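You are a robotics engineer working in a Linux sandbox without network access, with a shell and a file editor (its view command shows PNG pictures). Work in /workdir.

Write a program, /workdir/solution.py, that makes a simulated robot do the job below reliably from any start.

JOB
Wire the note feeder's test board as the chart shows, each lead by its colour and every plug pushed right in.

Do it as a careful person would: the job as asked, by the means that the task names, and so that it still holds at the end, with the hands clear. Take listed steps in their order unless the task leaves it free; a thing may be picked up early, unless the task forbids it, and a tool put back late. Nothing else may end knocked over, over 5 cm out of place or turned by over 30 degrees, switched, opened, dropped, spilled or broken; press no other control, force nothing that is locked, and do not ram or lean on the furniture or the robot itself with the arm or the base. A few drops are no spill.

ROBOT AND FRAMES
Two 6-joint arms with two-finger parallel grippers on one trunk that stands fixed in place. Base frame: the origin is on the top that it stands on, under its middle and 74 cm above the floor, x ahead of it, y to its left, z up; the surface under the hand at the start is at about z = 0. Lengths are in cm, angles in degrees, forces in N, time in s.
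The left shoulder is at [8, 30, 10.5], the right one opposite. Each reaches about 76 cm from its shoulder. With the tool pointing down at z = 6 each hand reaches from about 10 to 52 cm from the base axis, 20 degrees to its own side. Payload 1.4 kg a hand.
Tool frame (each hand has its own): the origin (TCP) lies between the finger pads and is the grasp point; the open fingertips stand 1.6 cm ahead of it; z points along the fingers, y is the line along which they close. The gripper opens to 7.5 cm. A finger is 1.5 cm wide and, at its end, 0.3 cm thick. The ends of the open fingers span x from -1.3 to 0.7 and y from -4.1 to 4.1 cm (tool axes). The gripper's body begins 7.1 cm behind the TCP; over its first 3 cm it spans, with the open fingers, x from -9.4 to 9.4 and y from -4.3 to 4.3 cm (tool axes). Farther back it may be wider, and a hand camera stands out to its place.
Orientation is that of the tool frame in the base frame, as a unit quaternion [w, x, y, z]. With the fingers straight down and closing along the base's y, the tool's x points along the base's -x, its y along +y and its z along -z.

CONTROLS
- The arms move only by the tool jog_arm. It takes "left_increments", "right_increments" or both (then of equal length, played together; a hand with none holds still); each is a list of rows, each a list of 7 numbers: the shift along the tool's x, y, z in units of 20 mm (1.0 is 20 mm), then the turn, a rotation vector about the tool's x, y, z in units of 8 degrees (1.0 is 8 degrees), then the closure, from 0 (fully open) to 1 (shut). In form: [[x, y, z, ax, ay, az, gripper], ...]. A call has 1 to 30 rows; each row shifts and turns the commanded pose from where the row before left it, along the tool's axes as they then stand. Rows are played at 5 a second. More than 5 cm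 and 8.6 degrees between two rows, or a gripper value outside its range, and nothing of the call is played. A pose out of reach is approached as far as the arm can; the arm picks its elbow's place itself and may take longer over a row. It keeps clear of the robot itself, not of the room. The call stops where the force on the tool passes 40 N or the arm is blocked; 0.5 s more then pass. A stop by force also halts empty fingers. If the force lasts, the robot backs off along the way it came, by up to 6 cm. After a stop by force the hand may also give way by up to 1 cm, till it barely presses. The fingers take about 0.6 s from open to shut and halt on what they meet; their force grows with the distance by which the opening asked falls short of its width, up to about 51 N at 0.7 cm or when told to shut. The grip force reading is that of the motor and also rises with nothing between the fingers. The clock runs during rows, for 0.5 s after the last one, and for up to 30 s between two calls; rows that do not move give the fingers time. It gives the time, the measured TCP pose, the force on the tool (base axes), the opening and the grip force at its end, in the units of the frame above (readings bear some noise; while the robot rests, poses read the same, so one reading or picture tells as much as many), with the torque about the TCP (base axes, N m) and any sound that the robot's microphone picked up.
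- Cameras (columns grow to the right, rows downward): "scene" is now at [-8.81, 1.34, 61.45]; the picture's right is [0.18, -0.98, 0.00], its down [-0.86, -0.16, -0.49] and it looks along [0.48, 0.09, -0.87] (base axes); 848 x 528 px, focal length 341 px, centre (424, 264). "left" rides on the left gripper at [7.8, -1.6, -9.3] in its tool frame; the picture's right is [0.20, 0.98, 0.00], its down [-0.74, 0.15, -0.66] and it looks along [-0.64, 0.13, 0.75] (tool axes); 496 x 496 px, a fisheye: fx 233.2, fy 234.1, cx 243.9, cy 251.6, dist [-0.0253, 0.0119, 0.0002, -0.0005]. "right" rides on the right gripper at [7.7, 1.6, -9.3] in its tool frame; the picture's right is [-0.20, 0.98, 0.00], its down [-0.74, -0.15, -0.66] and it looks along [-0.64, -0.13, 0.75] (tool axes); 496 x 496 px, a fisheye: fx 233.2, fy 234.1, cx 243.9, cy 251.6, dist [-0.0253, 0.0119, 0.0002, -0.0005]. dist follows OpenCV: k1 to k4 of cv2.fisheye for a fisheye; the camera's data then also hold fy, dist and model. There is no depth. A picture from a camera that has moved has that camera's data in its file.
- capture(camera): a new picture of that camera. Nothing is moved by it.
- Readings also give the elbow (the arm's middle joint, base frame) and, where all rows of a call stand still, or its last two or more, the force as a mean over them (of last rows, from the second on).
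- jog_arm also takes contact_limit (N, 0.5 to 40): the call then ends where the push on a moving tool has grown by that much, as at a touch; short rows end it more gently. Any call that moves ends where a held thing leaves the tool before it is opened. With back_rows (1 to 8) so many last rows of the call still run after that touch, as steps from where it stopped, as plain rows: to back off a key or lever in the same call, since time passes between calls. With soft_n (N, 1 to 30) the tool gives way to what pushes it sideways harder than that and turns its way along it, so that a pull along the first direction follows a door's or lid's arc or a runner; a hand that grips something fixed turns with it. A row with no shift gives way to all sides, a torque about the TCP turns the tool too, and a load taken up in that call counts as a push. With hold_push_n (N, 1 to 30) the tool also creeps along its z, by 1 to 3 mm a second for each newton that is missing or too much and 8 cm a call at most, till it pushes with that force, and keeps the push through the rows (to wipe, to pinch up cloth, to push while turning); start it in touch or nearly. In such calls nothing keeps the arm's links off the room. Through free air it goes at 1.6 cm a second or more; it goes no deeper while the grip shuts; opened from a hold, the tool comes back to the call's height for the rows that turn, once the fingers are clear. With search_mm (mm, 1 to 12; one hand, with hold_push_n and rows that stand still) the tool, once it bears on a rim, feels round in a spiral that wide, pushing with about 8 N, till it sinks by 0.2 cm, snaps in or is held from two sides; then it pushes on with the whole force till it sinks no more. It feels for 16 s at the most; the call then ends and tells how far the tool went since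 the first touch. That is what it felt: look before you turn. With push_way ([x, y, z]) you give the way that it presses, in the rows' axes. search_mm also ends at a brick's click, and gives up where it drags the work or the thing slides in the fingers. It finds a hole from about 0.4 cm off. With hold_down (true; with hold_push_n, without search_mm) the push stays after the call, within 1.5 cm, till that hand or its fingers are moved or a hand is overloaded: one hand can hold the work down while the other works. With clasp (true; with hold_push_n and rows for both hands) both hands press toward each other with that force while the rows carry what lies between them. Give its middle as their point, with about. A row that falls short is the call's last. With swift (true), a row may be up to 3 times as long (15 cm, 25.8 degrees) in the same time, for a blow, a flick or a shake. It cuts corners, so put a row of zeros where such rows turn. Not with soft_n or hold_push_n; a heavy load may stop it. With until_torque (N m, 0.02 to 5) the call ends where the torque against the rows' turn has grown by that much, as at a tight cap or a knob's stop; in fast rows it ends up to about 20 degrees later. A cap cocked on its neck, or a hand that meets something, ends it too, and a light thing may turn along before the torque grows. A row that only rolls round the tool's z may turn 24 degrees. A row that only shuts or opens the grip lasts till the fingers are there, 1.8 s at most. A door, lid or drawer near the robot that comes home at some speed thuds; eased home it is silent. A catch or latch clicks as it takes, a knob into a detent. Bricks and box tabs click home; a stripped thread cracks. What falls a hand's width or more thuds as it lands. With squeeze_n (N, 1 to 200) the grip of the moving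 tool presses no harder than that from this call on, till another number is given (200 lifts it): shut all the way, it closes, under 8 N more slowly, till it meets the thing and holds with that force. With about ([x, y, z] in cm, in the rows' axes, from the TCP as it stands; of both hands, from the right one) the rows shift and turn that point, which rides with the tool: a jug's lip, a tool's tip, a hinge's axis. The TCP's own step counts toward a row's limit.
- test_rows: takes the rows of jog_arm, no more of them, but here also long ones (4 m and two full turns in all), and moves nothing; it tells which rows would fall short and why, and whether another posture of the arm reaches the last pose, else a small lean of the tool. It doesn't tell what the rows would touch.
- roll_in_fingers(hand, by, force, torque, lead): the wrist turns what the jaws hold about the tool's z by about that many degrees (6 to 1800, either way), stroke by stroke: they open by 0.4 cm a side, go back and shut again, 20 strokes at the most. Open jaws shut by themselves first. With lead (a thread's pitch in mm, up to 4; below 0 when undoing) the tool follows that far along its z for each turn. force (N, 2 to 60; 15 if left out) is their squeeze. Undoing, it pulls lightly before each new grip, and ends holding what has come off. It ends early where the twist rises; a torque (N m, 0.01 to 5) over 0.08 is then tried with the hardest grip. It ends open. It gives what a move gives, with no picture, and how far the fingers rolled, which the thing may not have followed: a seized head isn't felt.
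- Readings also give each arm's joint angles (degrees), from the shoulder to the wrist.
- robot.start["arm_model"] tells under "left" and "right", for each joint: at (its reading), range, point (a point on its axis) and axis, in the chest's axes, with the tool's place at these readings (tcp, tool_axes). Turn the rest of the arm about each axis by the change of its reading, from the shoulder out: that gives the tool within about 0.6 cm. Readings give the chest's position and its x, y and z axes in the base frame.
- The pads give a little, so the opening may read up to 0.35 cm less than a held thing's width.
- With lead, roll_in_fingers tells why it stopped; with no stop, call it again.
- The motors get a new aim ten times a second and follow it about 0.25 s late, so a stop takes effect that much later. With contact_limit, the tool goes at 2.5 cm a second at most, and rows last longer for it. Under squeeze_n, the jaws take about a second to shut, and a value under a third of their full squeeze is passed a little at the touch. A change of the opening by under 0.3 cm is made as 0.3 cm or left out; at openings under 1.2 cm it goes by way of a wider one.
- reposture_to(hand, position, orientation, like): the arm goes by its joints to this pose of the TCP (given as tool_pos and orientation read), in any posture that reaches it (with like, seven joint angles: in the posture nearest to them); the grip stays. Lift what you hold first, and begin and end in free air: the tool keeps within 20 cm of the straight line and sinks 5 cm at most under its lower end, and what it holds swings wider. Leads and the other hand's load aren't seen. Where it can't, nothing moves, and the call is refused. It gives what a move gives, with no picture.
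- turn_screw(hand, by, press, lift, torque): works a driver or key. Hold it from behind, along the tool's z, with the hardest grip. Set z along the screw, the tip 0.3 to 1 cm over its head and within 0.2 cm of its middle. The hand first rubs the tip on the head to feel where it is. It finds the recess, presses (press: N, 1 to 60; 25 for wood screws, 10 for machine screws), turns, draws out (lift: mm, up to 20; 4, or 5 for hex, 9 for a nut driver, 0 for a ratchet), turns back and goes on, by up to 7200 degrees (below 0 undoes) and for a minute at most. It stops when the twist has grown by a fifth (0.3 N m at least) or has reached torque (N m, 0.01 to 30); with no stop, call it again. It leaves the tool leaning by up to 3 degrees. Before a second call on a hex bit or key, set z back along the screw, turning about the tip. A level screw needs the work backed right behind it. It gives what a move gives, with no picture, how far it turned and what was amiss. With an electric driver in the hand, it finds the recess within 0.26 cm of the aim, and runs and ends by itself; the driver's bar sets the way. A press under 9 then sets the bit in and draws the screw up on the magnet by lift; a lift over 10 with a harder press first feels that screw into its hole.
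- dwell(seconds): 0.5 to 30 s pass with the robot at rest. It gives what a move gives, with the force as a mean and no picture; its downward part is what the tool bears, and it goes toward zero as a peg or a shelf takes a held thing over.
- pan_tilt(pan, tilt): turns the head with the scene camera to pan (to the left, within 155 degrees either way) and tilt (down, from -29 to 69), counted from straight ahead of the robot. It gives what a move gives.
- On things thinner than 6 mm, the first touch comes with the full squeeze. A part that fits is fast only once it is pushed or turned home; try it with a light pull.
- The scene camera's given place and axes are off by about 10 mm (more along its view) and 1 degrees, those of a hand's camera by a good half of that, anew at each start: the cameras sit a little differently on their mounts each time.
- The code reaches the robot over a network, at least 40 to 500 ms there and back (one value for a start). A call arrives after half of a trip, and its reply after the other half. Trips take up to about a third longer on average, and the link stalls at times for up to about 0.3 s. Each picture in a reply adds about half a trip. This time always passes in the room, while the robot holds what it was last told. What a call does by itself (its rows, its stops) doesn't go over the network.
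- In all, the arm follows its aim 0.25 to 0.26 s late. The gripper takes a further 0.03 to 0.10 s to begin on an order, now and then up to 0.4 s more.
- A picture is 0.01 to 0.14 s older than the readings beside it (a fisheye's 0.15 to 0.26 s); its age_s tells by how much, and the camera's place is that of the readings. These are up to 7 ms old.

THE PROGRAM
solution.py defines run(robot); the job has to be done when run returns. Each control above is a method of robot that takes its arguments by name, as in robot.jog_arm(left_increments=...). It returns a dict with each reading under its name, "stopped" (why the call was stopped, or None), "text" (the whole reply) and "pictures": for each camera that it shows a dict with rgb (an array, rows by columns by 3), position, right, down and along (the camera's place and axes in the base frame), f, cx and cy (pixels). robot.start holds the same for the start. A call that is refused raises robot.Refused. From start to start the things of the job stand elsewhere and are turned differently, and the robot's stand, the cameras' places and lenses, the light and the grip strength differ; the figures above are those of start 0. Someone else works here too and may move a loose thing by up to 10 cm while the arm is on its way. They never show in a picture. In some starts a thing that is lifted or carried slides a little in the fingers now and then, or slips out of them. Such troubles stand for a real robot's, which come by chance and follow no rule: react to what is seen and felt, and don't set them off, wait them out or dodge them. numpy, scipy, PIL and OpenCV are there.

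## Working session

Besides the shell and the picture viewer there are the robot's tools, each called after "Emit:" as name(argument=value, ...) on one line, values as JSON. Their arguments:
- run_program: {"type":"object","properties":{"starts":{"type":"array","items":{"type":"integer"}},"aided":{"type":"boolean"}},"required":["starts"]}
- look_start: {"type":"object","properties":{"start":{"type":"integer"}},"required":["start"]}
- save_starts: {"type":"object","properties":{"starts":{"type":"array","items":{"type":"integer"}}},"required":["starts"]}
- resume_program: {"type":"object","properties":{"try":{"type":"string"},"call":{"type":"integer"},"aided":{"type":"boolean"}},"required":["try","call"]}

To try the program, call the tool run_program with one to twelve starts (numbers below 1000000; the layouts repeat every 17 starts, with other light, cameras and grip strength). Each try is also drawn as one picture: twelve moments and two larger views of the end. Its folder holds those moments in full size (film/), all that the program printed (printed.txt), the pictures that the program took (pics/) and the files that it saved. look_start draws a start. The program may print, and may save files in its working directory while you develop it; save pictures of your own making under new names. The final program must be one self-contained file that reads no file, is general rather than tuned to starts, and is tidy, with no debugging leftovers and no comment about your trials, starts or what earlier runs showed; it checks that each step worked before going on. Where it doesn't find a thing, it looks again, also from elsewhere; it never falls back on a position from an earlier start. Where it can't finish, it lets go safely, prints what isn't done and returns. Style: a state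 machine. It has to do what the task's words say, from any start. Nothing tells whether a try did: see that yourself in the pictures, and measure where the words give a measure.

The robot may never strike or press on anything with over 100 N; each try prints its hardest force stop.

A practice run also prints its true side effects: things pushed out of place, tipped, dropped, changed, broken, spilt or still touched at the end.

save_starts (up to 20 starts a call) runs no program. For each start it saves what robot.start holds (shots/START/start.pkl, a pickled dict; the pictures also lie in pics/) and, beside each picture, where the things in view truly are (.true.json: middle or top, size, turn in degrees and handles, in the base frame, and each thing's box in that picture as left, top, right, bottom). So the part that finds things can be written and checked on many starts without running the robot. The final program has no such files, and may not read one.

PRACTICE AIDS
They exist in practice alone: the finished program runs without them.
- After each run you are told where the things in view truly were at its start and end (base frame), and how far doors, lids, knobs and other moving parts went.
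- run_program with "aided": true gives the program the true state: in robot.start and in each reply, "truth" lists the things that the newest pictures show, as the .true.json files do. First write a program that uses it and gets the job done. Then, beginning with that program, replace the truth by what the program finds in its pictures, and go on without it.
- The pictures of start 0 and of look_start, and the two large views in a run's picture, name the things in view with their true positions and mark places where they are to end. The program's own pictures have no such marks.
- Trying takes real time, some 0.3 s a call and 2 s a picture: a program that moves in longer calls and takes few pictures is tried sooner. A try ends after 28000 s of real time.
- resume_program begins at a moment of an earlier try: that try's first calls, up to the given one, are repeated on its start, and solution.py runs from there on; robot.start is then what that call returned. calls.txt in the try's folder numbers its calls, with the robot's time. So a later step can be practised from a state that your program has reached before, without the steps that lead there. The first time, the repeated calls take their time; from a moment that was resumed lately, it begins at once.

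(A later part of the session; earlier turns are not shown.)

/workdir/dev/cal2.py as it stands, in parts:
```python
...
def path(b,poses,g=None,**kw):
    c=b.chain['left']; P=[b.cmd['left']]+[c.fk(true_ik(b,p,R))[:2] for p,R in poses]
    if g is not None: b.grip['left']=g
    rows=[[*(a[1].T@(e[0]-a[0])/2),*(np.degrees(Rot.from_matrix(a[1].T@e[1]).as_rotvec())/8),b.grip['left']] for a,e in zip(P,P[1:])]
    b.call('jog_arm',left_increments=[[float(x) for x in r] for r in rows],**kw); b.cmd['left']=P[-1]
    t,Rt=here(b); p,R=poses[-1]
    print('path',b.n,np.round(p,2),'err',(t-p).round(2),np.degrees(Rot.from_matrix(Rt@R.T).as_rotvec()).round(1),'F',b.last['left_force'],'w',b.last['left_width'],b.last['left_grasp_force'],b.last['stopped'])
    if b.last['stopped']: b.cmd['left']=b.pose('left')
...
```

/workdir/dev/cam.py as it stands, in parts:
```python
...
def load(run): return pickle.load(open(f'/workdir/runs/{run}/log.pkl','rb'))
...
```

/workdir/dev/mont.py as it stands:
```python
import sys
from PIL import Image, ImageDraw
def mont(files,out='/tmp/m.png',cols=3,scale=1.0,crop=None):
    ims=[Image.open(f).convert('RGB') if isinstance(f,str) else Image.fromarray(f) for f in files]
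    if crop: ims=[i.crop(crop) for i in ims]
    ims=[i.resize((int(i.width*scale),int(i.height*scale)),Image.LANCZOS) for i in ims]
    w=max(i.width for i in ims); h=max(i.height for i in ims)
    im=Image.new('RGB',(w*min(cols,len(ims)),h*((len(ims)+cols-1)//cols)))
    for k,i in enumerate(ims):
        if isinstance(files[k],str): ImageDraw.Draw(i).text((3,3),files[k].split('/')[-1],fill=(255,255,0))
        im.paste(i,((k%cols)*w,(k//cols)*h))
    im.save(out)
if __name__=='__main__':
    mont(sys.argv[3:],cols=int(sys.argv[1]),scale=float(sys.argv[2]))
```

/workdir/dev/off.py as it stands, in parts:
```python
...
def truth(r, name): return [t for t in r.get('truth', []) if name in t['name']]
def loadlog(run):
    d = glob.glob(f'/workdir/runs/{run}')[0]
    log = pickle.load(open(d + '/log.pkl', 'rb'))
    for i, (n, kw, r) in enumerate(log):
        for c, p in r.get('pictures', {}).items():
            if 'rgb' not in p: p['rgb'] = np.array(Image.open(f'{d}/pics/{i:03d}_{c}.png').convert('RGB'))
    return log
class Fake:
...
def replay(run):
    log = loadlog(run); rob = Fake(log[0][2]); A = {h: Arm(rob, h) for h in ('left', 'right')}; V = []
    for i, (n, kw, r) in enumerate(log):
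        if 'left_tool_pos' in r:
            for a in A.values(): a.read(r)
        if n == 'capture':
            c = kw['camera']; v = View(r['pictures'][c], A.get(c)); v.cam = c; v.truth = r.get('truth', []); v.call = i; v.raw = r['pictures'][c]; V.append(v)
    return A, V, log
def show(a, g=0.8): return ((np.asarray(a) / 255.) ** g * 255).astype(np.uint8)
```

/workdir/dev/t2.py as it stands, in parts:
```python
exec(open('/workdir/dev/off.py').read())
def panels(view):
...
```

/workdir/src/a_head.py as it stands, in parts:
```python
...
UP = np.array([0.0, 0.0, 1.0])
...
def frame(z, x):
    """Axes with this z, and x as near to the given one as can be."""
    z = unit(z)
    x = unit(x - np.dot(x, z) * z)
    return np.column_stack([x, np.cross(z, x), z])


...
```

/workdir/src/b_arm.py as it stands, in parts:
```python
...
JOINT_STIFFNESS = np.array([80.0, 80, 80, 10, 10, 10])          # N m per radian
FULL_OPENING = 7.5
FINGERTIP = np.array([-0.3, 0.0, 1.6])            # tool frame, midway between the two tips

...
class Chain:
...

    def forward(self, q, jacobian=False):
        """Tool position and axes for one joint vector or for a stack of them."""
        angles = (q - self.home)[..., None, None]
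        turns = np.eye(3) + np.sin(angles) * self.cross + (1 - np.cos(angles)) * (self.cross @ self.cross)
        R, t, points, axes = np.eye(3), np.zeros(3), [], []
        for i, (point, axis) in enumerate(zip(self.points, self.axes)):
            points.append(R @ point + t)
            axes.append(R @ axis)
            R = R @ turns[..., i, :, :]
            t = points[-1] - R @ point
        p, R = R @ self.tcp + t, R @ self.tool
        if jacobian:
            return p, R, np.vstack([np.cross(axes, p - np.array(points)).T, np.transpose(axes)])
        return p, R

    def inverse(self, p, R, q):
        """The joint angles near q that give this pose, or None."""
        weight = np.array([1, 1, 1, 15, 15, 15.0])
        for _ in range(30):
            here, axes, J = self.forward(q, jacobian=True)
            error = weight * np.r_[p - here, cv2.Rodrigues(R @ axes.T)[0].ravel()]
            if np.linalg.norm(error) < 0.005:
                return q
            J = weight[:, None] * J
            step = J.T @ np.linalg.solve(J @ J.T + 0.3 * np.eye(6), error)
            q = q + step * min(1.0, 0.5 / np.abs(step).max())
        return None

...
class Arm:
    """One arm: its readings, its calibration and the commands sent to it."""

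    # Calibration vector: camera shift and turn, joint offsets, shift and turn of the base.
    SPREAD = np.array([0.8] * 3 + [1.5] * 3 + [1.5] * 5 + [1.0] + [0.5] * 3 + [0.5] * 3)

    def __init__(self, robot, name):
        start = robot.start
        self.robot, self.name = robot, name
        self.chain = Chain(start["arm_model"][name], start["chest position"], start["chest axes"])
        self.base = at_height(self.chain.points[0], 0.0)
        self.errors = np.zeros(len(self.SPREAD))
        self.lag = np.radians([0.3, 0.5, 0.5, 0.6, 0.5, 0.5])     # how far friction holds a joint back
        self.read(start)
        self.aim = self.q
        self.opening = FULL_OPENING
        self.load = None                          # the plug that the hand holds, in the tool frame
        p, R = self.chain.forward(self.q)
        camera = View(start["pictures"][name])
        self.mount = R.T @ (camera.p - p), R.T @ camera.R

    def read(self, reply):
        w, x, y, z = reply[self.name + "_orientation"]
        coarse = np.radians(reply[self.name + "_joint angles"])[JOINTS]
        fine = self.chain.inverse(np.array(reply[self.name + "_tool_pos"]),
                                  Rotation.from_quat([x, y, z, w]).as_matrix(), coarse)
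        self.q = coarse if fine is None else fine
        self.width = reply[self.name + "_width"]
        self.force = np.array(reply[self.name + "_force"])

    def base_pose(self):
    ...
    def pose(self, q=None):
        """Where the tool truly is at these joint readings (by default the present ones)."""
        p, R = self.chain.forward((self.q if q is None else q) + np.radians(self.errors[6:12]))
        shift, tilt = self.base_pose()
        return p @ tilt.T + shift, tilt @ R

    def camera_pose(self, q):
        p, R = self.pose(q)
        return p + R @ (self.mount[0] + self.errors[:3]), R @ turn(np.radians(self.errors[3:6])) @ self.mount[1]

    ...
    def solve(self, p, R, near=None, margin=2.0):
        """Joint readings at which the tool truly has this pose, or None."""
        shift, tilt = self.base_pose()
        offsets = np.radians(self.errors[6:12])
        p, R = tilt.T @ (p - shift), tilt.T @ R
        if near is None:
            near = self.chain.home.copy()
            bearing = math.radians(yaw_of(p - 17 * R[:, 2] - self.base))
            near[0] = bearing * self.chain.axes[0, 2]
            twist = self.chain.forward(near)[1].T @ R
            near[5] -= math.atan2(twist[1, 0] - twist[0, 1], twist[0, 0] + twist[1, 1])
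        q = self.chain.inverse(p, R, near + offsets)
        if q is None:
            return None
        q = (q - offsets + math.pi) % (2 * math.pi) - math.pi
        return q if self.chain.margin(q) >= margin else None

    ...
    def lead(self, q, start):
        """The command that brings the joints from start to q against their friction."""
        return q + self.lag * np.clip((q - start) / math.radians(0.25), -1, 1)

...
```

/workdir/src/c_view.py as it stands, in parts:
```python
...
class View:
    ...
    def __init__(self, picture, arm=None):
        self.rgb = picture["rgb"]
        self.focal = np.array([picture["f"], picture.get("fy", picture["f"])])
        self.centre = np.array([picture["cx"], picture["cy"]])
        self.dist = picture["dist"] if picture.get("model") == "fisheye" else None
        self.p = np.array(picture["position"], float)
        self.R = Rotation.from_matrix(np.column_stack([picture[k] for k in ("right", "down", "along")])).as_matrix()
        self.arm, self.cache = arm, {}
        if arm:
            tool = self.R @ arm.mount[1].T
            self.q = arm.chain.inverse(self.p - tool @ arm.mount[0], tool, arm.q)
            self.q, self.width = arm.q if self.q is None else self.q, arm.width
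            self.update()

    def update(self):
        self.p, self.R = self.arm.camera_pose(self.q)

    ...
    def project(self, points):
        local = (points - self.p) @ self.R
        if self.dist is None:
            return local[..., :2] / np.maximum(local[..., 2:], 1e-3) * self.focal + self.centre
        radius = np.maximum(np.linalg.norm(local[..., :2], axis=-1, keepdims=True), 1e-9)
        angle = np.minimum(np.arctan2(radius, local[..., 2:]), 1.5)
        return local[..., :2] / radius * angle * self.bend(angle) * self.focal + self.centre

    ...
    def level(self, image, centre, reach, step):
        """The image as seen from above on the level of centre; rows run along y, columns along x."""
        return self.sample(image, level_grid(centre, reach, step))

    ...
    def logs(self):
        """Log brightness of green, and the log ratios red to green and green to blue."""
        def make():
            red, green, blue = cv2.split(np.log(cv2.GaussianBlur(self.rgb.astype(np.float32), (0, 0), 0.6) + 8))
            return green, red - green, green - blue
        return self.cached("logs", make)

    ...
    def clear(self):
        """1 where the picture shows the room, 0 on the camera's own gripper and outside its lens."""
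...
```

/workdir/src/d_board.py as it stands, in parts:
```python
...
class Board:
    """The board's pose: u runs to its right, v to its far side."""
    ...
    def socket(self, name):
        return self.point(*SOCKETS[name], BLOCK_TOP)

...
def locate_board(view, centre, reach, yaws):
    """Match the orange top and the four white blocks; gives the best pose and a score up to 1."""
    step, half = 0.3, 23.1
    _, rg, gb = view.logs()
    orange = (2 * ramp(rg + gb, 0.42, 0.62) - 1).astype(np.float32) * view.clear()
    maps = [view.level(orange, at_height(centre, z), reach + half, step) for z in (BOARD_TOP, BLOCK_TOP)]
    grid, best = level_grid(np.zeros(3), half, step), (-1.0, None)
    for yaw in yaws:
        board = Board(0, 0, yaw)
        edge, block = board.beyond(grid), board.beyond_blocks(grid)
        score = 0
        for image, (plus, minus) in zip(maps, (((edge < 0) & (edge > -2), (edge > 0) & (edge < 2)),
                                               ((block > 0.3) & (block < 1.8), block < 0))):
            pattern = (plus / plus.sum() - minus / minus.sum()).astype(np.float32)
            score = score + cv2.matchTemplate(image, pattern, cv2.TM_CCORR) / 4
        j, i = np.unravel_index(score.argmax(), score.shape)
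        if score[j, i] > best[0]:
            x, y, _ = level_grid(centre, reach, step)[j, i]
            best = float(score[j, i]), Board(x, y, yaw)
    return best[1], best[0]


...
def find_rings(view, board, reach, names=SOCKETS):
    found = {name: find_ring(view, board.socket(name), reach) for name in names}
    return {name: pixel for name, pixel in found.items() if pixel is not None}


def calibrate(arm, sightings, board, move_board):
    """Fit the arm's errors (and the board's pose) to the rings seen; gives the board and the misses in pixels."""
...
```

```bash
cd /workdir; cat runs/019_start8/notes.txt | cut -c1-200; for s in 0 2 5; do grep -v '^[0-9]' runs/019_start$s/notes.txt | cut -c1-220 | tail -n +2; done
```

```text
{'red': ['BATTERY +', 'SWITCH IN'], 'yellow': ['SWITCH OUT', 'BUTTON IN'], 'black': ['BATTERY -', 'MOTOR -'], 'blue': ['MOTOR +', 'BUTTON OUT']} [ 0.67 -0.71  0.  ] 2.02
left 107
6 [-35.   5. 108.  82.  62.   8.] 0 0.39 4
8 [ -2. -21.  96.  80.  61.  -9.] 0 0.23 2
10 [ 36. -18. 107.  74.  94.  -3.] 0 0.17 0
12 [  8. -38. 137.  36.  95.  25.] 0 0.15 0
14 [-18. -24. 102.  82. 104. -13.] 1 0.15 1
16 [ 20. -30. 135.  39. 106. -61.] 0 0.22 0
18 [ 33. -16.  94.  77. 113. -73.] 0 0.42 4
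20 [  22.  -37.  115.   77.   85. -112.] 0 0.33 2
22 [ -22.  -12.  110.   74.   49. -110.] 0 0.28 2
24 [-17.  17.  71.  83.  70. -80.] 0 0.41 6
26 [-30. -28. 139.  33.  45.  13.] 0 0.31 6
28 [ 12.  15.  79.  82. 113.  41.] 0 0.38 5
30 [ 40.  10.  98.  79. 140.  22.] 0 0.34 8
32 [ 23. -31. 113.  74. 114.  81.] 0 0.46 8
34 [-12. -13. 106.  77.  96. 110.] 0 0.51 6
36 [-33. -28. 112.  77.  71.  86.] 0 0.69 8
[-0.48  0.97  0.61  0.5   0.03  2.5   0.    0.14 -0.11  1.61  3.38 -1.41  0.   -0.   -0.35  0.07 -0.09  0.  ] 0.47 [ 1.41  1.6  15.82 16.   42.16]
red 119 [-0.05  0.   -1.  ]
hover (-1, 0)
yellow 117 [ 0.02 -0.04 -1.  ]
hover (-1, 0)
blue 87 [ 0.05 -0.05 -1.  ]
hover None
right 90
57 [47. 33. 57. 76. 82. 26.] 0 0.55 3
59 [ 65.  50.  25.  80. 116.  11.] 0 0.51 8
61 [ 65.  10.  85.  39. 108. -42.] 0 0.61 8
63 [ 91.  38.  67.  72. 121. -79.] 0 0.59 8
65 [  63.   44.   40.   64.   67. -107.] 2 0.49 5
67 [ 52.  17.  88.  25.  57. -65.] 0 0.51 6
69 [ 70.   4. 129. -30.  90. -91.] 0 0.52 8
71 [ 58.  -2. 113.   1.  69.  33.] 0 0.49 8
73 [ 33.  14. 103.  50.  48.  95.] 0 0.58 6
75 [ 69.  25.  72.  44. 105.  99.] 0 0.63 7
77 [ 74.  60.  21.  83. 132. 108.] 1 0.36 5
79 [ 37.  50.  43.  58.  49. 111.] 0 0.66 8
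81 [ 30.  18. 118. -29.  43. 112.] 0 0.63 8
83 [ 67. -17. 133.  -4. 110. 106.] 0 0.6 8
[-0.86  0.59  0.76 -0.17 -0.33  2.33  1.1   1.18  0.57 -0.53  0.55  1.27  0.44  0.25  0.61 -0.   -0.68  0.12] 0.51 [ 2.25  2.41  9.99 10.3  13.7 ]
black 100 [ 0.11  0.   -0.99]
hover (-1, 15)
left 36
[ 0.24  0.38  0.56 -0.61 -0.   -0.19  0.    0.64  0.04 -1.44  0.78 -0.05  0.    0.   -0.42 -0.26 -1.11 -0.  ] 0.58 [1.62 1.64 1.71 1.88 1.95]
red 118 [ 0.08  0.08 -0.99]
hover (-1, 0)
yellow 98 [-0.05 -0.11 -0.99]
hover (-1, 0)
blue 133 [ 0.    0.01 -1.  ]
hover (-1, 15)
right 93
[ 0.3   0.54 -0.46 -0.4   0.13  1.64 -0.5   1.91  0.43  2.18 -3.2   0.9   1.74 -0.58  0.08  0.05 -1.28 -0.06] 0.68 [2.07 2.63 2.74 2.83 3.19]
black 100 [-0.07  0.02 -1.  ]
hover (-1, 0)
left 82
[ 0.23  0.13  0.23 -0.24  0.07  0.98  0.    0.25  0.09  0.99  1.04 -0.49  0.   -0.   -0.47  0.1  -0.63  0.  ] 0.46 [1.35 1.42 1.44 1.68 1.76]
red 116 [-0.01 -0.06 -1.  ]
hover (-1, 0)
yellow 128 [ 0.  0. -1.]
hover (-1, 0)
blue 79 [ 0.05 -0.02 -1.  ]
hover None
right 82
[ 0.22 -0.67  0.1   0.53 -0.18 -0.05 -0.13  0.05  0.42 -1.45 -1.13 -0.25 -0.85 -0.1   0.64 -0.8  -0.24 -0.01] 0.74 [1.97 2.03 2.1  2.31 2.57]
black 112 [ 0.11  0.18 -0.98]
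hover (-1, 0)
left 40
[-0.84  0.32  0.08  0.05  0.22  0.53 -0.    0.27 -0.16  0.12 -1.53 -0.3   0.   -0.   -0.55  0.22 -0.55  0.  ] 0.53 [1.3  1.35 1.38 1.4  1.69]
red 149 [ 0.05  0.11 -0.99]
hover (-1, 0)
yellow 102 [-0.09  0.   -1.  ]
hover (-1, 0)
blue 132 [-0.03  0.04 -1.  ]
hover (-1, 0)
right 70
[ 0.7   0.4  -0.82  0.2   0.03  1.54 -0.42  1.47  0.87 -0.4  -0.71  0.79 -0.07 -0.39  0.42  0.22 -1.02 -0.05] 0.56 [1.23 1.4  2.25 8.71 9.32]
black 138 [-0.06  0.1  -0.99]
hover (-1, 0)
```

```bash
cd /workdir/dev; python3 show.py 019_start8 left,right -n "[6,8,10,12,14,16,18,20,57,65]" -c 5 -s 0.72
```

```text
3
```

View /tmp/m.png

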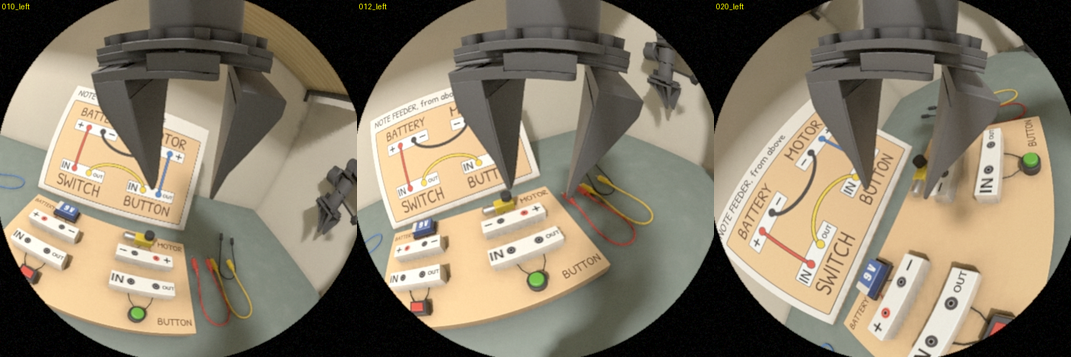

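```bash
cd /workdir; python3 - <<'E'
s=open('src/d_board.py').read()
old=s[s.index("    _, rg, gb = view.logs()\n    orange"):s.index("    maps = [view.level(orange")]
new='''    _, rg, gb = view.logs()
    warmth = np.clip(rg + gb, 0.05, 0.9)
    seen = view.level(warmth, centre, reach + 15, 1.0)[view.level(view.clear(), centre, reach + 15, 1.0) > 0.9]
    if seen.size < 100:
        return None, 0.0
    divide = seen.mean()
    for _ in range(5):
        divide = (seen[seen >= divide].mean() + seen[seen <= divide].mean()) / 2
    orange = np.clip((warmth - divide) / (0.3 * divide), -1, 1) * view.clear()
'''
s=s.replace(old,new)
open('src/d_board.py','w').write(s)
E
cd dev; cat > t3.py <<'E'
exec(open('/workdir/dev/off.py').read())
import time
D={}
for s in (0,2,5,8):
    A,V,log=replay(f'019_start{s}'); bd=truth(log[0][2],'board')[0]
    B0,sc=locate_board(V[0],np.array([32,15,0.]),45,range(-180,0,4)); print(s,'scene',B0.centre-bd['centre'],B0.yaw-bd['yaw'],round(sc,2))
    B=B0
    for h,n in (('left',16),('right',14)):
        arm=A[h]; W=[v for v in V if v.cam==h][:n]; S=[]; out=[]
        for v in W:
            b,sc=locate_board(v,B.centre,6,B.yaw+np.arange(-8,9,2)); r=find_rings(v,b,1.5); out.append(f'{sc:.2f}/{len(r)}')
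            if len(r)>=4: S.append((v,r))
        B,m=calibrate(arm,S,B,h=='left'); print(' ',' '.join(out),np.sort(m)[-4:])
        for it in range(2):
            for v in W: v.cache.pop('clear',None); v.update()
            S=[(v,find_rings(v,B,0.5)) for v in W]; S=[x for x in S if x[1]]; B,m=calibrate(arm,S,B,h=='left')
        print('  ',h,arm.errors,np.median(m).round(2),np.sort(m)[-3:],len(m))
        D[s,h]=[(v.q,v.call,r) for v,r in S],(B.centre[0],B.centre[1],B.yaw),arm.errors.copy()
pickle.dump(D,open('/tmp/rings.pkl','wb'))
E
python3 t3.py
```

```text
Traceback (most recent call last):
  File "/workdir/dev/t3.py", line 5, in <module>
    A,V,log=replay(f'019_start{s}'); bd=truth(log[0][2],'board')[0]
            ~~~~~~^^^^^^^^^^^^^^^^^
  File "<string>", line 18, in replay
  File "<string>", line 13, in loadlog
FileNotFoundError: [Errno 2] No such file or directory: '/workdir/runs/019_start0/pics/004_scene.png'
```

```bash
cd /workdir; ls runs/019_start8/pics | grep png | head -12 | tr '\n' ' '; head -12 runs/019_start8/calls.txt; tail -2 runs/019_start8/calls.txt; ls runs/019_start8/pics/*png | wc -l;  grep -c capture runs/019_start8/calls.txt; ls runs/019_start8/pics | grep png | tail -3
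```

```text
000_left.png 000_right.png 000_scene.png 005_scene.png 007_left.png 010_left.png 012_left.png 015_left.png 017_left.png 020_left.png 022_left.png 025_left.png 1 3.4 s jog_arm
2 5.6 s jog_arm
3 7.3 s pan_tilt
4 7.9 s capture
5 12.2 s jog_arm
6 12.8 s capture
7 16.6 s jog_arm
8 17.1 s capture
9 20.1 s jog_arm
10 20.7 s capture
11 24.2 s jog_arm
12 24.7 s capture
90 205.6 s jog_arm
91 210.1 s jog_arm
44
41
108_right.png
110_right.png
112_right.png
```

```bash
cd /workdir/dev; python3 - <<'E'
s=open('off.py').read()
old=s[s.index("    for i, (n, kw, r) in enumerate(log):\n        for c, p"):s.index("    return log")]
s=s.replace(old,'''    files = {c: sorted(glob.glob(f'{d}/pics/*_{c}.png'), key=lambda f: int(os.path.basename(f).split('_')[0])) for c in ('left', 'right', 'scene')}
    for c in files:
        P = [r['pictures'][c] for n, kw, r in log if c in r.get('pictures', {})]
        assert len(P) <= len(files[c]), (c, len(P), len(files[c]))
        for p, f in zip(P, files[c][len(files[c]) - len(P):]):
            if 'rgb' not in p: p['rgb'] = cv2.imread(f)[..., ::-1].copy()
''')
open('off.py','w').write(s)
E
python3 t3.py
```

```text
0 scene [ 0.  -0.1 -3. ] -1.0 0.6
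  0.52/4 0.56/7 0.68/8 0.72/8 0.68/6 0.54/6 0.41/4 0.48/6 0.58/8 0.56/6 0.45/5 0.56/6 0.73/8 0.63/7 0.50/6 0.55/5 [ 1.79  2.14 18.92 21.19]
   left [ 0.26  0.38  0.57 -0.61 -0.05 -0.2   0.    0.58  0.02 -1.41  0.78 -0.05 -0.   -0.   -0.43 -0.22 -1.04 -0.  ] 0.61 [1.73 1.82 2.06] 108
  0.57/5 0.35/0 0.55/4 0.61/8 0.49/5 0.34/4 0.32/1 0.54/5 0.45/4 0.34/3 0.42/4 0.46/6 0.41/5 0.28/2 [11.28 13.61 19.38 23.39]
   right [ 0.32  0.56 -0.47 -0.37  0.08  1.65 -0.51  1.89  0.44  2.17 -3.2   0.9   1.74 -0.58  0.11 -0.01 -1.29 -0.06] 0.82 [2.7  2.77 3.14] 95
2 scene [-0.7 -1.  -3. ] 1.0 0.74
  0.53/4 0.61/8 0.60/7 0.70/8 0.69/8 0.52/8 0.56/5 0.73/8 0.58/5 0.64/5 0.64/6 0.58/5 0.45/4 0.49/5 0.58/6 0.48/5 [1.41 1.42 1.61 1.65]
   left [ 0.24  0.13  0.23 -0.24  0.07  0.98 -0.    0.25  0.09  0.99  1.04 -0.49  0.   -0.   -0.47  0.1  -0.63 -0.  ] 0.45 [1.43 1.68 1.75] 106
  0.64/8 0.64/8 0.63/8 0.66/8 0.65/8 0.60/8 0.43/8 0.55/7 0.66/7 0.60/8 0.73/8 0.57/8 0.73/7 0.59/7 [1.97 2.03 2.28 2.52]
   right [ 0.22 -0.67  0.1   0.52 -0.19 -0.05 -0.13  0.05  0.42 -1.44 -1.13 -0.26 -0.84 -0.1   0.64 -0.81 -0.23 -0.01] 0.73 [2.07 2.27 2.56] 109
5 scene [-0.7  0.8 -3.1] 2.0 0.67
  0.61/7 0.80/8 0.59/6 0.62/8 0.74/8 0.61/6 0.53/6 0.54/6 0.68/8 0.50/7 0.77/8 0.56/6 0.60/7 0.54/8 0.53/5 0.55/6 [1.37 1.43 1.62 1.75]
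   left [-0.84  0.32  0.08  0.05  0.22  0.53  0.    0.27 -0.16  0.12 -1.53 -0.3   0.    0.   -0.55  0.22 -0.55  0.  ] 0.53 [1.38 1.4  1.68] 105
  0.58/3 0.48/8 0.66/8 0.64/8 0.49/7 0.61/7 0.54/8 0.58/7 0.37/6 0.52/7 0.51/7 0.57/8 0.65/8 0.50/6 [1.15 1.18 1.33 1.34]
   right [ 0.68  0.39 -0.82  0.19  0.08  1.58 -0.37  1.51  0.86 -0.44 -0.69  0.8  -0.01 -0.43  0.44  0.2  -1.04 -0.04] 0.59 [1.74 1.83 1.93] 109
8 scene [-1. -1. -3.] 0.0 0.65
  0.40/3 0.61/8 0.59/8 0.26/6 0.44/3 0.42/5 0.71/8 0.56/6 0.40/2 0.55/6 0.26/4 0.44/5 0.41/6 0.53/8 0.57/6 0.53/7 [ 1.61  1.83 16.17 17.09]
   left [-0.43  0.6   0.79 -0.33 -0.11  2.64  0.    0.    0.22  1.47  3.27 -1.35  0.    0.   -0.33 -0.04 -0.45 -0.  ] 0.7 [2.58 2.74 2.76] 114
  0.53/2 0.52/8 0.57/8 0.51/8 0.45/3 0.44/5 0.44/5 0.44/7 0.43/3 0.55/7 0.35/5 0.48/4 0.56/6 0.56/8 [0.95 0.99 0.99 8.91]
   right [-0.88  0.58  0.74 -0.18 -0.32  2.42  1.14  1.39  0.53 -0.59  0.56  1.31  0.45  0.2   0.66  0.04 -0.79  0.13] 0.53 [1.74 2.06 2.28] 105
```

```bash
cd /workdir/dev; cat > t4.py <<'E'
exec(open('/workdir/dev/off.py').read())
D=pickle.load(open('/tmp/rings.pkl','rb'))
def torques(ch,q):
    p,R,J=ch.forward(q,True); c=R@np.array([-4,0,-12.]); 
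    return (J[:3]+np.cross(J[3:].T,c).T)[2]*-1   # cm lever of hand weight about each joint
res={}
for s in (0,2,5,8):
    A,V,log=replay(f'019_start{s}'); byc={v.call:v for v in V}
    for h in ('left','right'):
        arm=A[h]; S,b,e0=D[s,h]; views=[byc[c] for q,c,r in S]; Q=np.array([q for q,c,r in S])
        TQ=np.array([torques(arm.chain,q) for q in Q])
        prevq=[]
        for v in views:
            pv=[x for x in V if x.cam==h and x.call<v.call]; prevq.append(pv[-1].q if pv else arm.chain.home)
        DIR=np.sign(Q-np.array(prevq))
        B=Board(*b); P=[np.array([B.socket(n) for n in r]) for q,c,r in S]; X=[np.array(list(r.values())) for q,c,r in S]
        feats={'none':None,'grav':TQ/[1,40,40,15,10,4],'sign':np.tanh(TQ/1.0),'dir':DIR,'lens':'lens','grav+lens':'gl'}
        line=[]
        for name,F in feats.items():
            lens=isinstance(F,str); Fm=None if F is None or (lens and F=='lens') else (TQ/[1,40,40,15,10,4] if lens else F)
            def miss(x,idx):
                arm.errors=x[:18]*arm.SPREAD*np.r_[np.ones(12),4,4,1,1,1,4]; out=[]
                for i in idx:
                    v=views[i]; dq=0 if Fm is None else np.radians(x[18:24]*Fm[i])
                    v.p,v.R=arm.camera_pose(Q[i]+dq); y=v.project(P[i])
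                    if lens: y=v.centre+(y-v.centre)*(1+0.01*x[24])+x[25:27]*2
                    out.append(y-X[i])
                return np.vstack(out)
            n=len(Q); f=lambda x,idx:np.r_[miss(x,idx).ravel()/0.5,x]
            x=least_squares(f,np.zeros(27),args=(range(n),),max_nfev=8).x; m=np.sqrt((miss(x,range(n))**2).sum(1).mean())
            line.append(f'{name} {m:.2f}')
            if name!='none': res.setdefault(name,[]).append(x[18:])
        print(s,h,' | '.join(line))
for k,v in res.items(): print(k); print(np.array(v))
E
python3 t4.py
```

```text
0 left none 0.85 | grav 0.77 | sign 0.69 | dir 0.68 | lens 0.85 | grav+lens 0.77
0 right none 1.11 | grav 0.81 | sign 1.10 | dir 0.72 | lens 1.10 | grav+lens 0.81
2 left none 0.66 | grav 0.56 | sign 0.52 | dir 0.46 | lens 0.66 | grav+lens 0.56
2 right none 0.96 | grav 0.89 | sign 0.90 | dir 0.35 | lens 0.93 | grav+lens 0.88
5 left none 0.65 | grav 0.58 | sign 0.52 | dir 0.48 | lens 0.63 | grav+lens 0.56
5 right none 0.77 | grav 0.66 | sign 0.73 | dir 0.41 | lens 0.72 | grav+lens 0.63
8 left none 1.00 | grav 0.81 | sign 0.74 | dir 0.70 | lens 0.96 | grav+lens 0.80
8 right none 0.82 | grav 0.73 | sign 0.72 | dir 0.76 | lens 0.78 | grav+lens 0.68
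grav
[[ 0.    0.67  0.67  0.68 -0.19  0.2   0.    0.    0.  ]
 [ 0.   -0.04  0.52  1.56  1.36  1.2   0.    0.    0.  ]
 [-0.    0.56 -0.31  0.95  0.74  0.35  0.    0.    0.  ]
 [-0.    0.27 -0.24  0.35  1.15  0.97  0.    0.    0.  ]
 [ 0.    1.24  0.33  0.59  1.08 -0.55  0.    0.    0.  ]
 [-0.    0.33  0.27  0.92  0.7   2.09  0.    0.    0.  ]
 [ 0.    1.35  0.83  0.74  1.46 -1.63  0.    0.    0.  ]
 [ 0.    0.64 -0.11  0.68  0.37  0.21  0.    0.    0.  ]]
sign
[[-0.    0.18  0.28  0.24  0.06 -0.07  0.    0.    0.  ]
 [ 0.    0.58  0.11  1.24  0.09 -0.02  0.    0.    0.  ]
 [ 0.    0.08  0.13  0.22  0.12  0.23  0.    0.    0.  ]
 [ 0.   -0.14  0.2  -0.34  0.18  0.5   0.    0.    0.  ]
 [ 0.    0.11  0.13  0.22  0.16 -0.13  0.    0.    0.  ]
 [-0.    0.46  0.3   0.01  0.11  0.61  0.    0.    0.  ]
 [-0.    0.06  0.27  0.34  0.28 -0.33  0.    0.    0.  ]
 [ 0.    0.32  0.29  1.2   0.08  0.27  0.    0.    0.  ]]
dir
[[-0.1   0.01 -0.04 -0.09 -0.02 -0.09  0.    0.    0.  ]
 [-0.17  0.07  0.07 -0.01 -0.15  0.09  0.    0.    0.  ]
 [-0.09 -0.05 -0.03 -0.07 -0.04 -0.12  0.    0.    0.  ]
 [-0.16 -0.05 -0.    0.03 -0.03  0.01  0.    0.    0.  ]
 [-0.17  0.04 -0.03 -0.02 -0.07 -0.01  0.    0.    0.  ]
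 [-0.14 -0.06 -0.02 -0.01 -0.08 -0.18  0.    0.    0.  ]
 [-0.22 -0.01 -0.04 -0.04 -0.03  0.03  0.    0.    0.  ]
 [-0.07 -0.   -0.02 -0.04 -0.07  0.04  0.    0.    0.  ]]
lens
[[-0.    0.    0.    0.    0.    0.    0.06 -0.65  0.47]
 [ 0.    0.   -0.   -0.   -0.    0.   -0.35  0.64 -0.96]
 [ 0.   -0.    0.   -0.    0.   -0.   -0.28  0.2  -0.1 ]
 [ 0.    0.   -0.   -0.   -0.    0.   -0.54  1.04 -1.52]
 [ 0.   -0.    0.   -0.   -0.   -0.   -0.55  0.01  0.22]
 [ 0.   -0.    0.    0.   -0.    0.   -0.57  1.39 -2.2 ]
 [ 0.   -0.   -0.   -0.   -0.   -0.   -0.62 -0.93 -1.5 ]
 [ 0.    0.    0.   -0.   -0.   -0.    0.1   2.1  -0.38]]
grav+lens
[[-0.    0.66  0.6   0.7  -0.21  0.3  -0.17 -0.69  0.11]
 [ 0.   -0.02  0.51  1.58  1.35  1.09  0.17  0.83  0.08]
 [-0.    0.53 -0.31  0.93  0.69  0.42 -0.13  0.13  0.02]
 [ 0.    0.29 -0.35  0.3   1.04  0.67 -0.34  0.76 -0.66]
 [-0.    1.17  0.36  0.65  1.12 -0.28 -0.39  0.02  0.5 ]
 [-0.    0.28  0.28  0.94  0.67  1.76 -0.38  1.64 -1.19]
 [ 0.    1.31  0.68  0.77  1.31 -1.68 -0.11 -1.1  -0.54]
 [ 0.    0.66 -0.18  0.76  0.35 -0.18  0.46  2.05  0.32]]
```

```bash
cd /workdir/dev; cat > t4.py <<'E'
exec(open('/workdir/dev/off.py').read())
D=pickle.load(open('/tmp/rings.pkl','rb'))
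def torques(ch,q,com):
    p,R,J=ch.forward(q,True); c=R@np.array(com); 
    return (J[:3]+np.cross(J[3:].T,c).T)[2]*-1
res={}
for s in (0,2,5,8):
    A,V,log=replay(f'019_start{s}'); byc={v.call:v for v in V}
    for h in ('left','right'):
        arm=A[h]; S,b,e0=D[s,h]; views=[byc[c] for q,c,r in S]; Q=np.array([q for q,c,r in S])
        # hysteresis from commanded path is unknown: use readings of every call
        link={}; cur=None
        for i,(n,kw,r) in enumerate(log):
            if h+'_tool_pos' in r: arm.read(r); q=arm.q
            elif n=='capture' and kw['camera']==h: q=byc[i].q
            else: continue
            cur=q if cur is None else np.clip(cur,q-np.radians(.15),q+np.radians(.15)); link[i]=np.degrees(q-cur)/.15
        DIR=np.array([link[v.call] for v in views])
        B=Board(*b); P=[np.array([B.socket(n) for n in r]) for q,c,r in S]; X=[np.array(list(r.values())) for q,c,r in S]
        line=[]
        for name,com,useg,uses,used in (('dir',(-4,0,-12.),0,0,1),('dir+g',(-4,0,-12.),1,0,1),('dir+g+s',(-4,0,-12.),1,1,1),('dir+g+s2',(-2.5,0,-12.),1,1,1),('fix+g',(-2.5,0,-12.),1,0,2),('fix+g+s',(-2.5,0,-12.),1,1,2)):
            TQ=np.array([torques(arm.chain,q,com) for q in Q]); G=TQ/[1,40,40,15,10,4]*useg; SG=np.tanh(TQ/[1,1,1,1,1,.3])*uses
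            def miss(x,idx):
                arm.errors=x[:18]*arm.SPREAD*np.r_[np.ones(12),4,4,1,1,1,4]; out=[]
                for i in idx:
                    v=views[i]; dq=np.radians(x[18:24]*G[i]+.3*x[24:30]*SG[i]+(.2*x[30:36] if used==1 else -np.array([.15,.02,.02,.04,.06,.04]))*DIR[i])
                    v.p,v.R=arm.camera_pose(Q[i]+dq); out.append(v.project(P[i])-X[i])
                return np.vstack(out)
            n=len(Q); f=lambda x,idx:np.r_[miss(x,idx).ravel()/0.3,x]
            x=least_squares(f,np.zeros(36),args=(range(n),),max_nfev=8).x; m=np.sqrt((miss(x,range(n))**2).sum(1).mean())
            line.append(f'{name} {m:.2f}')
            if name=='dir+g+s2': res.setdefault(name,[]).append(np.r_[x[19:24],.3*x[27:30],.2*x[30:]])
        print(s,h,' | '.join(line))
for k,v in res.items(): print(k); print(np.array(v))
E
python3 t4.py
```

```text
0 left dir 0.68 | dir+g 0.55 | dir+g+s 0.46 | dir+g+s2 0.50 | fix+g 0.63 | fix+g+s 0.62
0 right dir 0.74 | dir+g 0.51 | dir+g+s 0.50 | dir+g+s2 0.50 | fix+g 0.56 | fix+g+s 0.55
2 left dir 0.44 | dir+g 0.34 | dir+g+s 0.28 | dir+g+s2 0.31 | fix+g 0.41 | fix+g+s 0.38
2 right dir 0.72 | dir+g 0.55 | dir+g+s 0.50 | dir+g+s2 0.49 | fix+g 0.68 | fix+g+s 0.60
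5 left dir 0.43 | dir+g 0.38 | dir+g+s 0.24 | dir+g+s2 0.38 | fix+g 0.43 | fix+g+s 0.43
5 right dir 0.37 | dir+g 0.29 | dir+g+s 0.26 | dir+g+s2 0.30 | fix+g 0.36 | fix+g+s 0.35
8 left dir 0.59 | dir+g 0.39 | dir+g+s 0.30 | dir+g+s2 0.36 | fix+g 0.49 | fix+g+s 0.45
8 right dir 0.72 | dir+g 0.66 | dir+g+s 0.56 | dir+g+s2 0.64 | fix+g 0.77 | fix+g+s 0.74
dir+g+s2
[[ 1.16  0.35 -0.01 -0.71 -0.44  0.11  0.06  0.1  -0.15 -0.07 -0.05 -0.14 -0.07 -0.12]
 [ 0.44  0.13  0.46  1.73  0.37  0.07 -0.19 -0.21 -0.14 -0.02  0.   -0.05 -0.15 -0.06]
 [ 0.47 -0.84  0.52 -0.04 -0.    0.04  0.01  0.11 -0.13 -0.08 -0.06 -0.06 -0.03 -0.1 ]
 [ 0.72 -1.02  1.28  1.17 -1.22  0.    0.07  0.41 -0.12 -0.05 -0.1   0.04  0.11  0.06]
 [ 0.6   0.46  0.28  0.3   0.07  0.08  0.04  0.04 -0.2   0.13 -0.    0.01 -0.09 -0.01]
 [ 0.21  0.2   0.46  0.24  0.43 -0.02  0.02 -0.04 -0.16 -0.08 -0.01  0.06 -0.09 -0.09]
 [ 0.97  0.56  0.34  0.66 -0.53  0.13  0.06  0.08 -0.23 -0.07 -0.05  0.01 -0.09 -0.04]
 [ 0.26 -0.59  0.5   0.33  0.09  0.48  0.03  0.06 -0.06 -0.08 -0.04  0.01 -0.07  0.04]]
```

```bash
cd /workdir; python3 - <<'E'
s=open('src/b_arm.py').read()
old=s[s.index('    def forward(self'):s.index('    def inverse(self')]
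new='''    def links(self, q):
        """Tool position and axes, joint places and axes, for one joint vector or a stack of them."""
        angles = (q - self.home)[..., None, None]
        turns = np.eye(3) + np.sin(angles) * self.cross + (1 - np.cos(angles)) * (self.cross @ self.cross)
        R, t, points, axes = np.broadcast_to(np.eye(3), (*q.shape[:-1], 3, 3)), np.zeros(3), [], []
        for i, (point, axis) in enumerate(zip(self.points, self.axes)):
            points.append(R @ point + t)
            axes.append(R @ axis)
            R = R @ turns[..., i, :, :]
            t = points[-1] - R @ point
        return R @ self.tcp + t, R @ self.tool, np.stack(points, -2), np.stack(axes, -2)

    def forward(self, q):
        return self.links(q)[:2]

    def levers(self, q, point, force):
        """Torque on each joint of a force at this point of the tool frame."""
        p, R, points, axes = self.links(q)
        return (axes * np.cross((p + R @ point)[..., None, :] - points, force)).sum(-1)

'''
s=s.replace(old,new)
s=s.replace('''            here, axes, J = self.forward(q, jacobian=True)
            error = weight * np.r_[p - here, cv2.Rodrigues(R @ axes.T)[0].ravel()]''','''            here, tool, points, axes = self.links(q)
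            error = weight * np.r_[p - here, cv2.Rodrigues(R @ tool.T)[0].ravel()]''')
s=s.replace("            J = weight[:, None] * J\n","            J = weight[:, None] * np.vstack([np.cross(axes, here - points).T, axes.T])\n")
s=s.replace('''    # Calibration vector: camera shift and turn, joint offsets, shift and turn of the base.
    SPREAD = np.array([0.8] * 3 + [1.5] * 3 + [1.5] * 5 + [1.0] + [0.5] * 3 + [0.5] * 3)
''','''    # Calibration vector: camera shift and turn, joint offsets, shift and turn of the base, sag.
    SPREAD = np.array([0.7] * 3 + [1.0] * 3 + [1.5] * 6 + [0.7, 0.7, 0.3] + [0.3] * 3 + [0.3] * 5)
''')
s=s.replace('''        self.lag = np.radians([0.3, 0.5, 0.5, 0.6, 0.5, 0.5])     # how far friction holds a joint back
        self.read(start)
        self.aim = self.q
''','''        self.q = self.chain.home
        self.read(start)
        self.aim = self.reading
''')
s=s.replace("        p, R = self.chain.forward(self.q)\n        camera","        p, R = self.chain.forward(self.reading)\n        camera")
s=s.replace('''        self.q = coarse if fine is None else fine
        self.width = reply[self.name + "_width"]
        self.force = np.array(reply[self.name + "_force"])
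''','''        self.track(coarse if fine is None else fine)
        self.width = reply[self.name + "_width"]
        self.force = np.array(reply[self.name + "_force"])

    def track(self, reading):
        """The links follow their motors once the play is taken up."""
        self.reading, self.q = reading, np.clip(self.q, reading - JOINT_PLAY, reading + JOINT_PLAY)

    def bends(self, q):
        """How far the joints truly stand from q: their offsets and their sag under the hand's weight."""
        sag = (JOINT_SAG + np.r_[0, self.errors[18:]]) / SAG_LEVER
        return np.radians(self.errors[6:12] + sag * self.chain.levers(q, HAND_MASS_CENTRE, -UP))
''')
s=s.replace('''        p, R = self.chain.forward((self.q if q is None else q) + np.radians(self.errors[6:12]))
''','''        q = self.q if q is None else q
        p, R = self.chain.forward(q + self.bends(q))
''')
s=s.replace("        offsets = np.radians(self.errors[6:12])\n","")
s=s.replace("self.chain.inverse(p, R, near + offsets)","self.chain.inverse(p, R, near)")
s=s.replace("q = (q - offsets + math.pi)","q = (q - self.bends(q - self.bends(q)) + math.pi)")
s=s.replace("                self.aim = self.q\n","                self.aim = self.reading\n")
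s=s.replace("return q + self.lag * np.clip","return q + (JOINT_FRICTION + JOINT_PLAY) * np.clip")
s=s.replace("FULL_OPENING = 7.5\n",'''JOINT_FRICTION = np.radians([0.3, 0.5, 0.5, 0.6, 0.5, 0.5])     # how far a motor trails its command
JOINT_PLAY = np.radians([0.15, 0.04, 0.04, 0.05, 0.07, 0.06])   # how far a link trails its motor
JOINT_SAG = np.array([0, 0.6, 0.2, 0.6, 0.7, 0.2])              # degrees with the hand's weight ...
SAG_LEVER = np.array([1, 40, 40, 15, 10, 4])                    # ... this far from the joint
HAND_MASS_CENTRE = np.array([-4.0, 0, -12])
FULL_OPENING = 7.5
''')
open('src/b_arm.py','w').write(s)
s=open('src/c_view.py').read()
s=s.replace('''            self.q = arm.chain.inverse(self.p - tool @ arm.mount[0], tool, arm.q)
            self.q, self.width = arm.q if self.q is None else self.q, arm.width
''','''            reading = arm.chain.inverse(self.p - tool @ arm.mount[0], tool, arm.reading)
            arm.track(arm.reading if reading is None else reading)
            self.q, self.width = arm.q, arm.width
''')
open('src/c_view.py','w').write(s)
E
cd dev; cat > t5.py <<'E'
exec(open('/workdir/dev/off.py').read())
ims=[]
for s in (0,2,5,8):
    A,V,log=replay(f'019_start{s}')
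    for h,n in (('left',14),('right',14)):
        W=[v for v in V if v.cam==h][:n]; M=np.percentile([v.rgb for v in W],80,axis=0).astype(np.uint8)
        v=W[0]; p,R=A[h].pose(v.q); c=v.project(p+R@FINGERTIP).round().astype(int); print(h,[w.width for w in W[:3]],c)
        im=cv2.resize(show(M)[c[1]-25:c[1]+35,c[0]-70:c[0]+70],None,fx=6,fy=6,interpolation=cv2.INTER_CUBIC)
        for sy in (-1,1):
            x=(v.project(p+R@[0.1,sy*(v.width/2+.12),1.6])-c+[70.5,25.5])*6; cv2.circle(im,tuple(x.round().astype(int)),3,(255,0,0),-1)
        ims.append(im)
mont(ims,cols=2,scale=0.8)
E
python3 t5.py
```

```text
left [4.01, 4.01, 4.01] [243 235]
right [4.01, 4.01, 4.01] [246 236]
left [4.0, 4.0, 4.0] [243 234]
right [4.0, 4.0, 4.0] [244 234]
left [4.0, 4.0, 4.0] [243 234]
right [4.0, 4.0, 4.0] [244 234]
left [4.01, 4.01, 4.01] [244 236]
right [4.01, 4.01, 4.01] [247 237]
```

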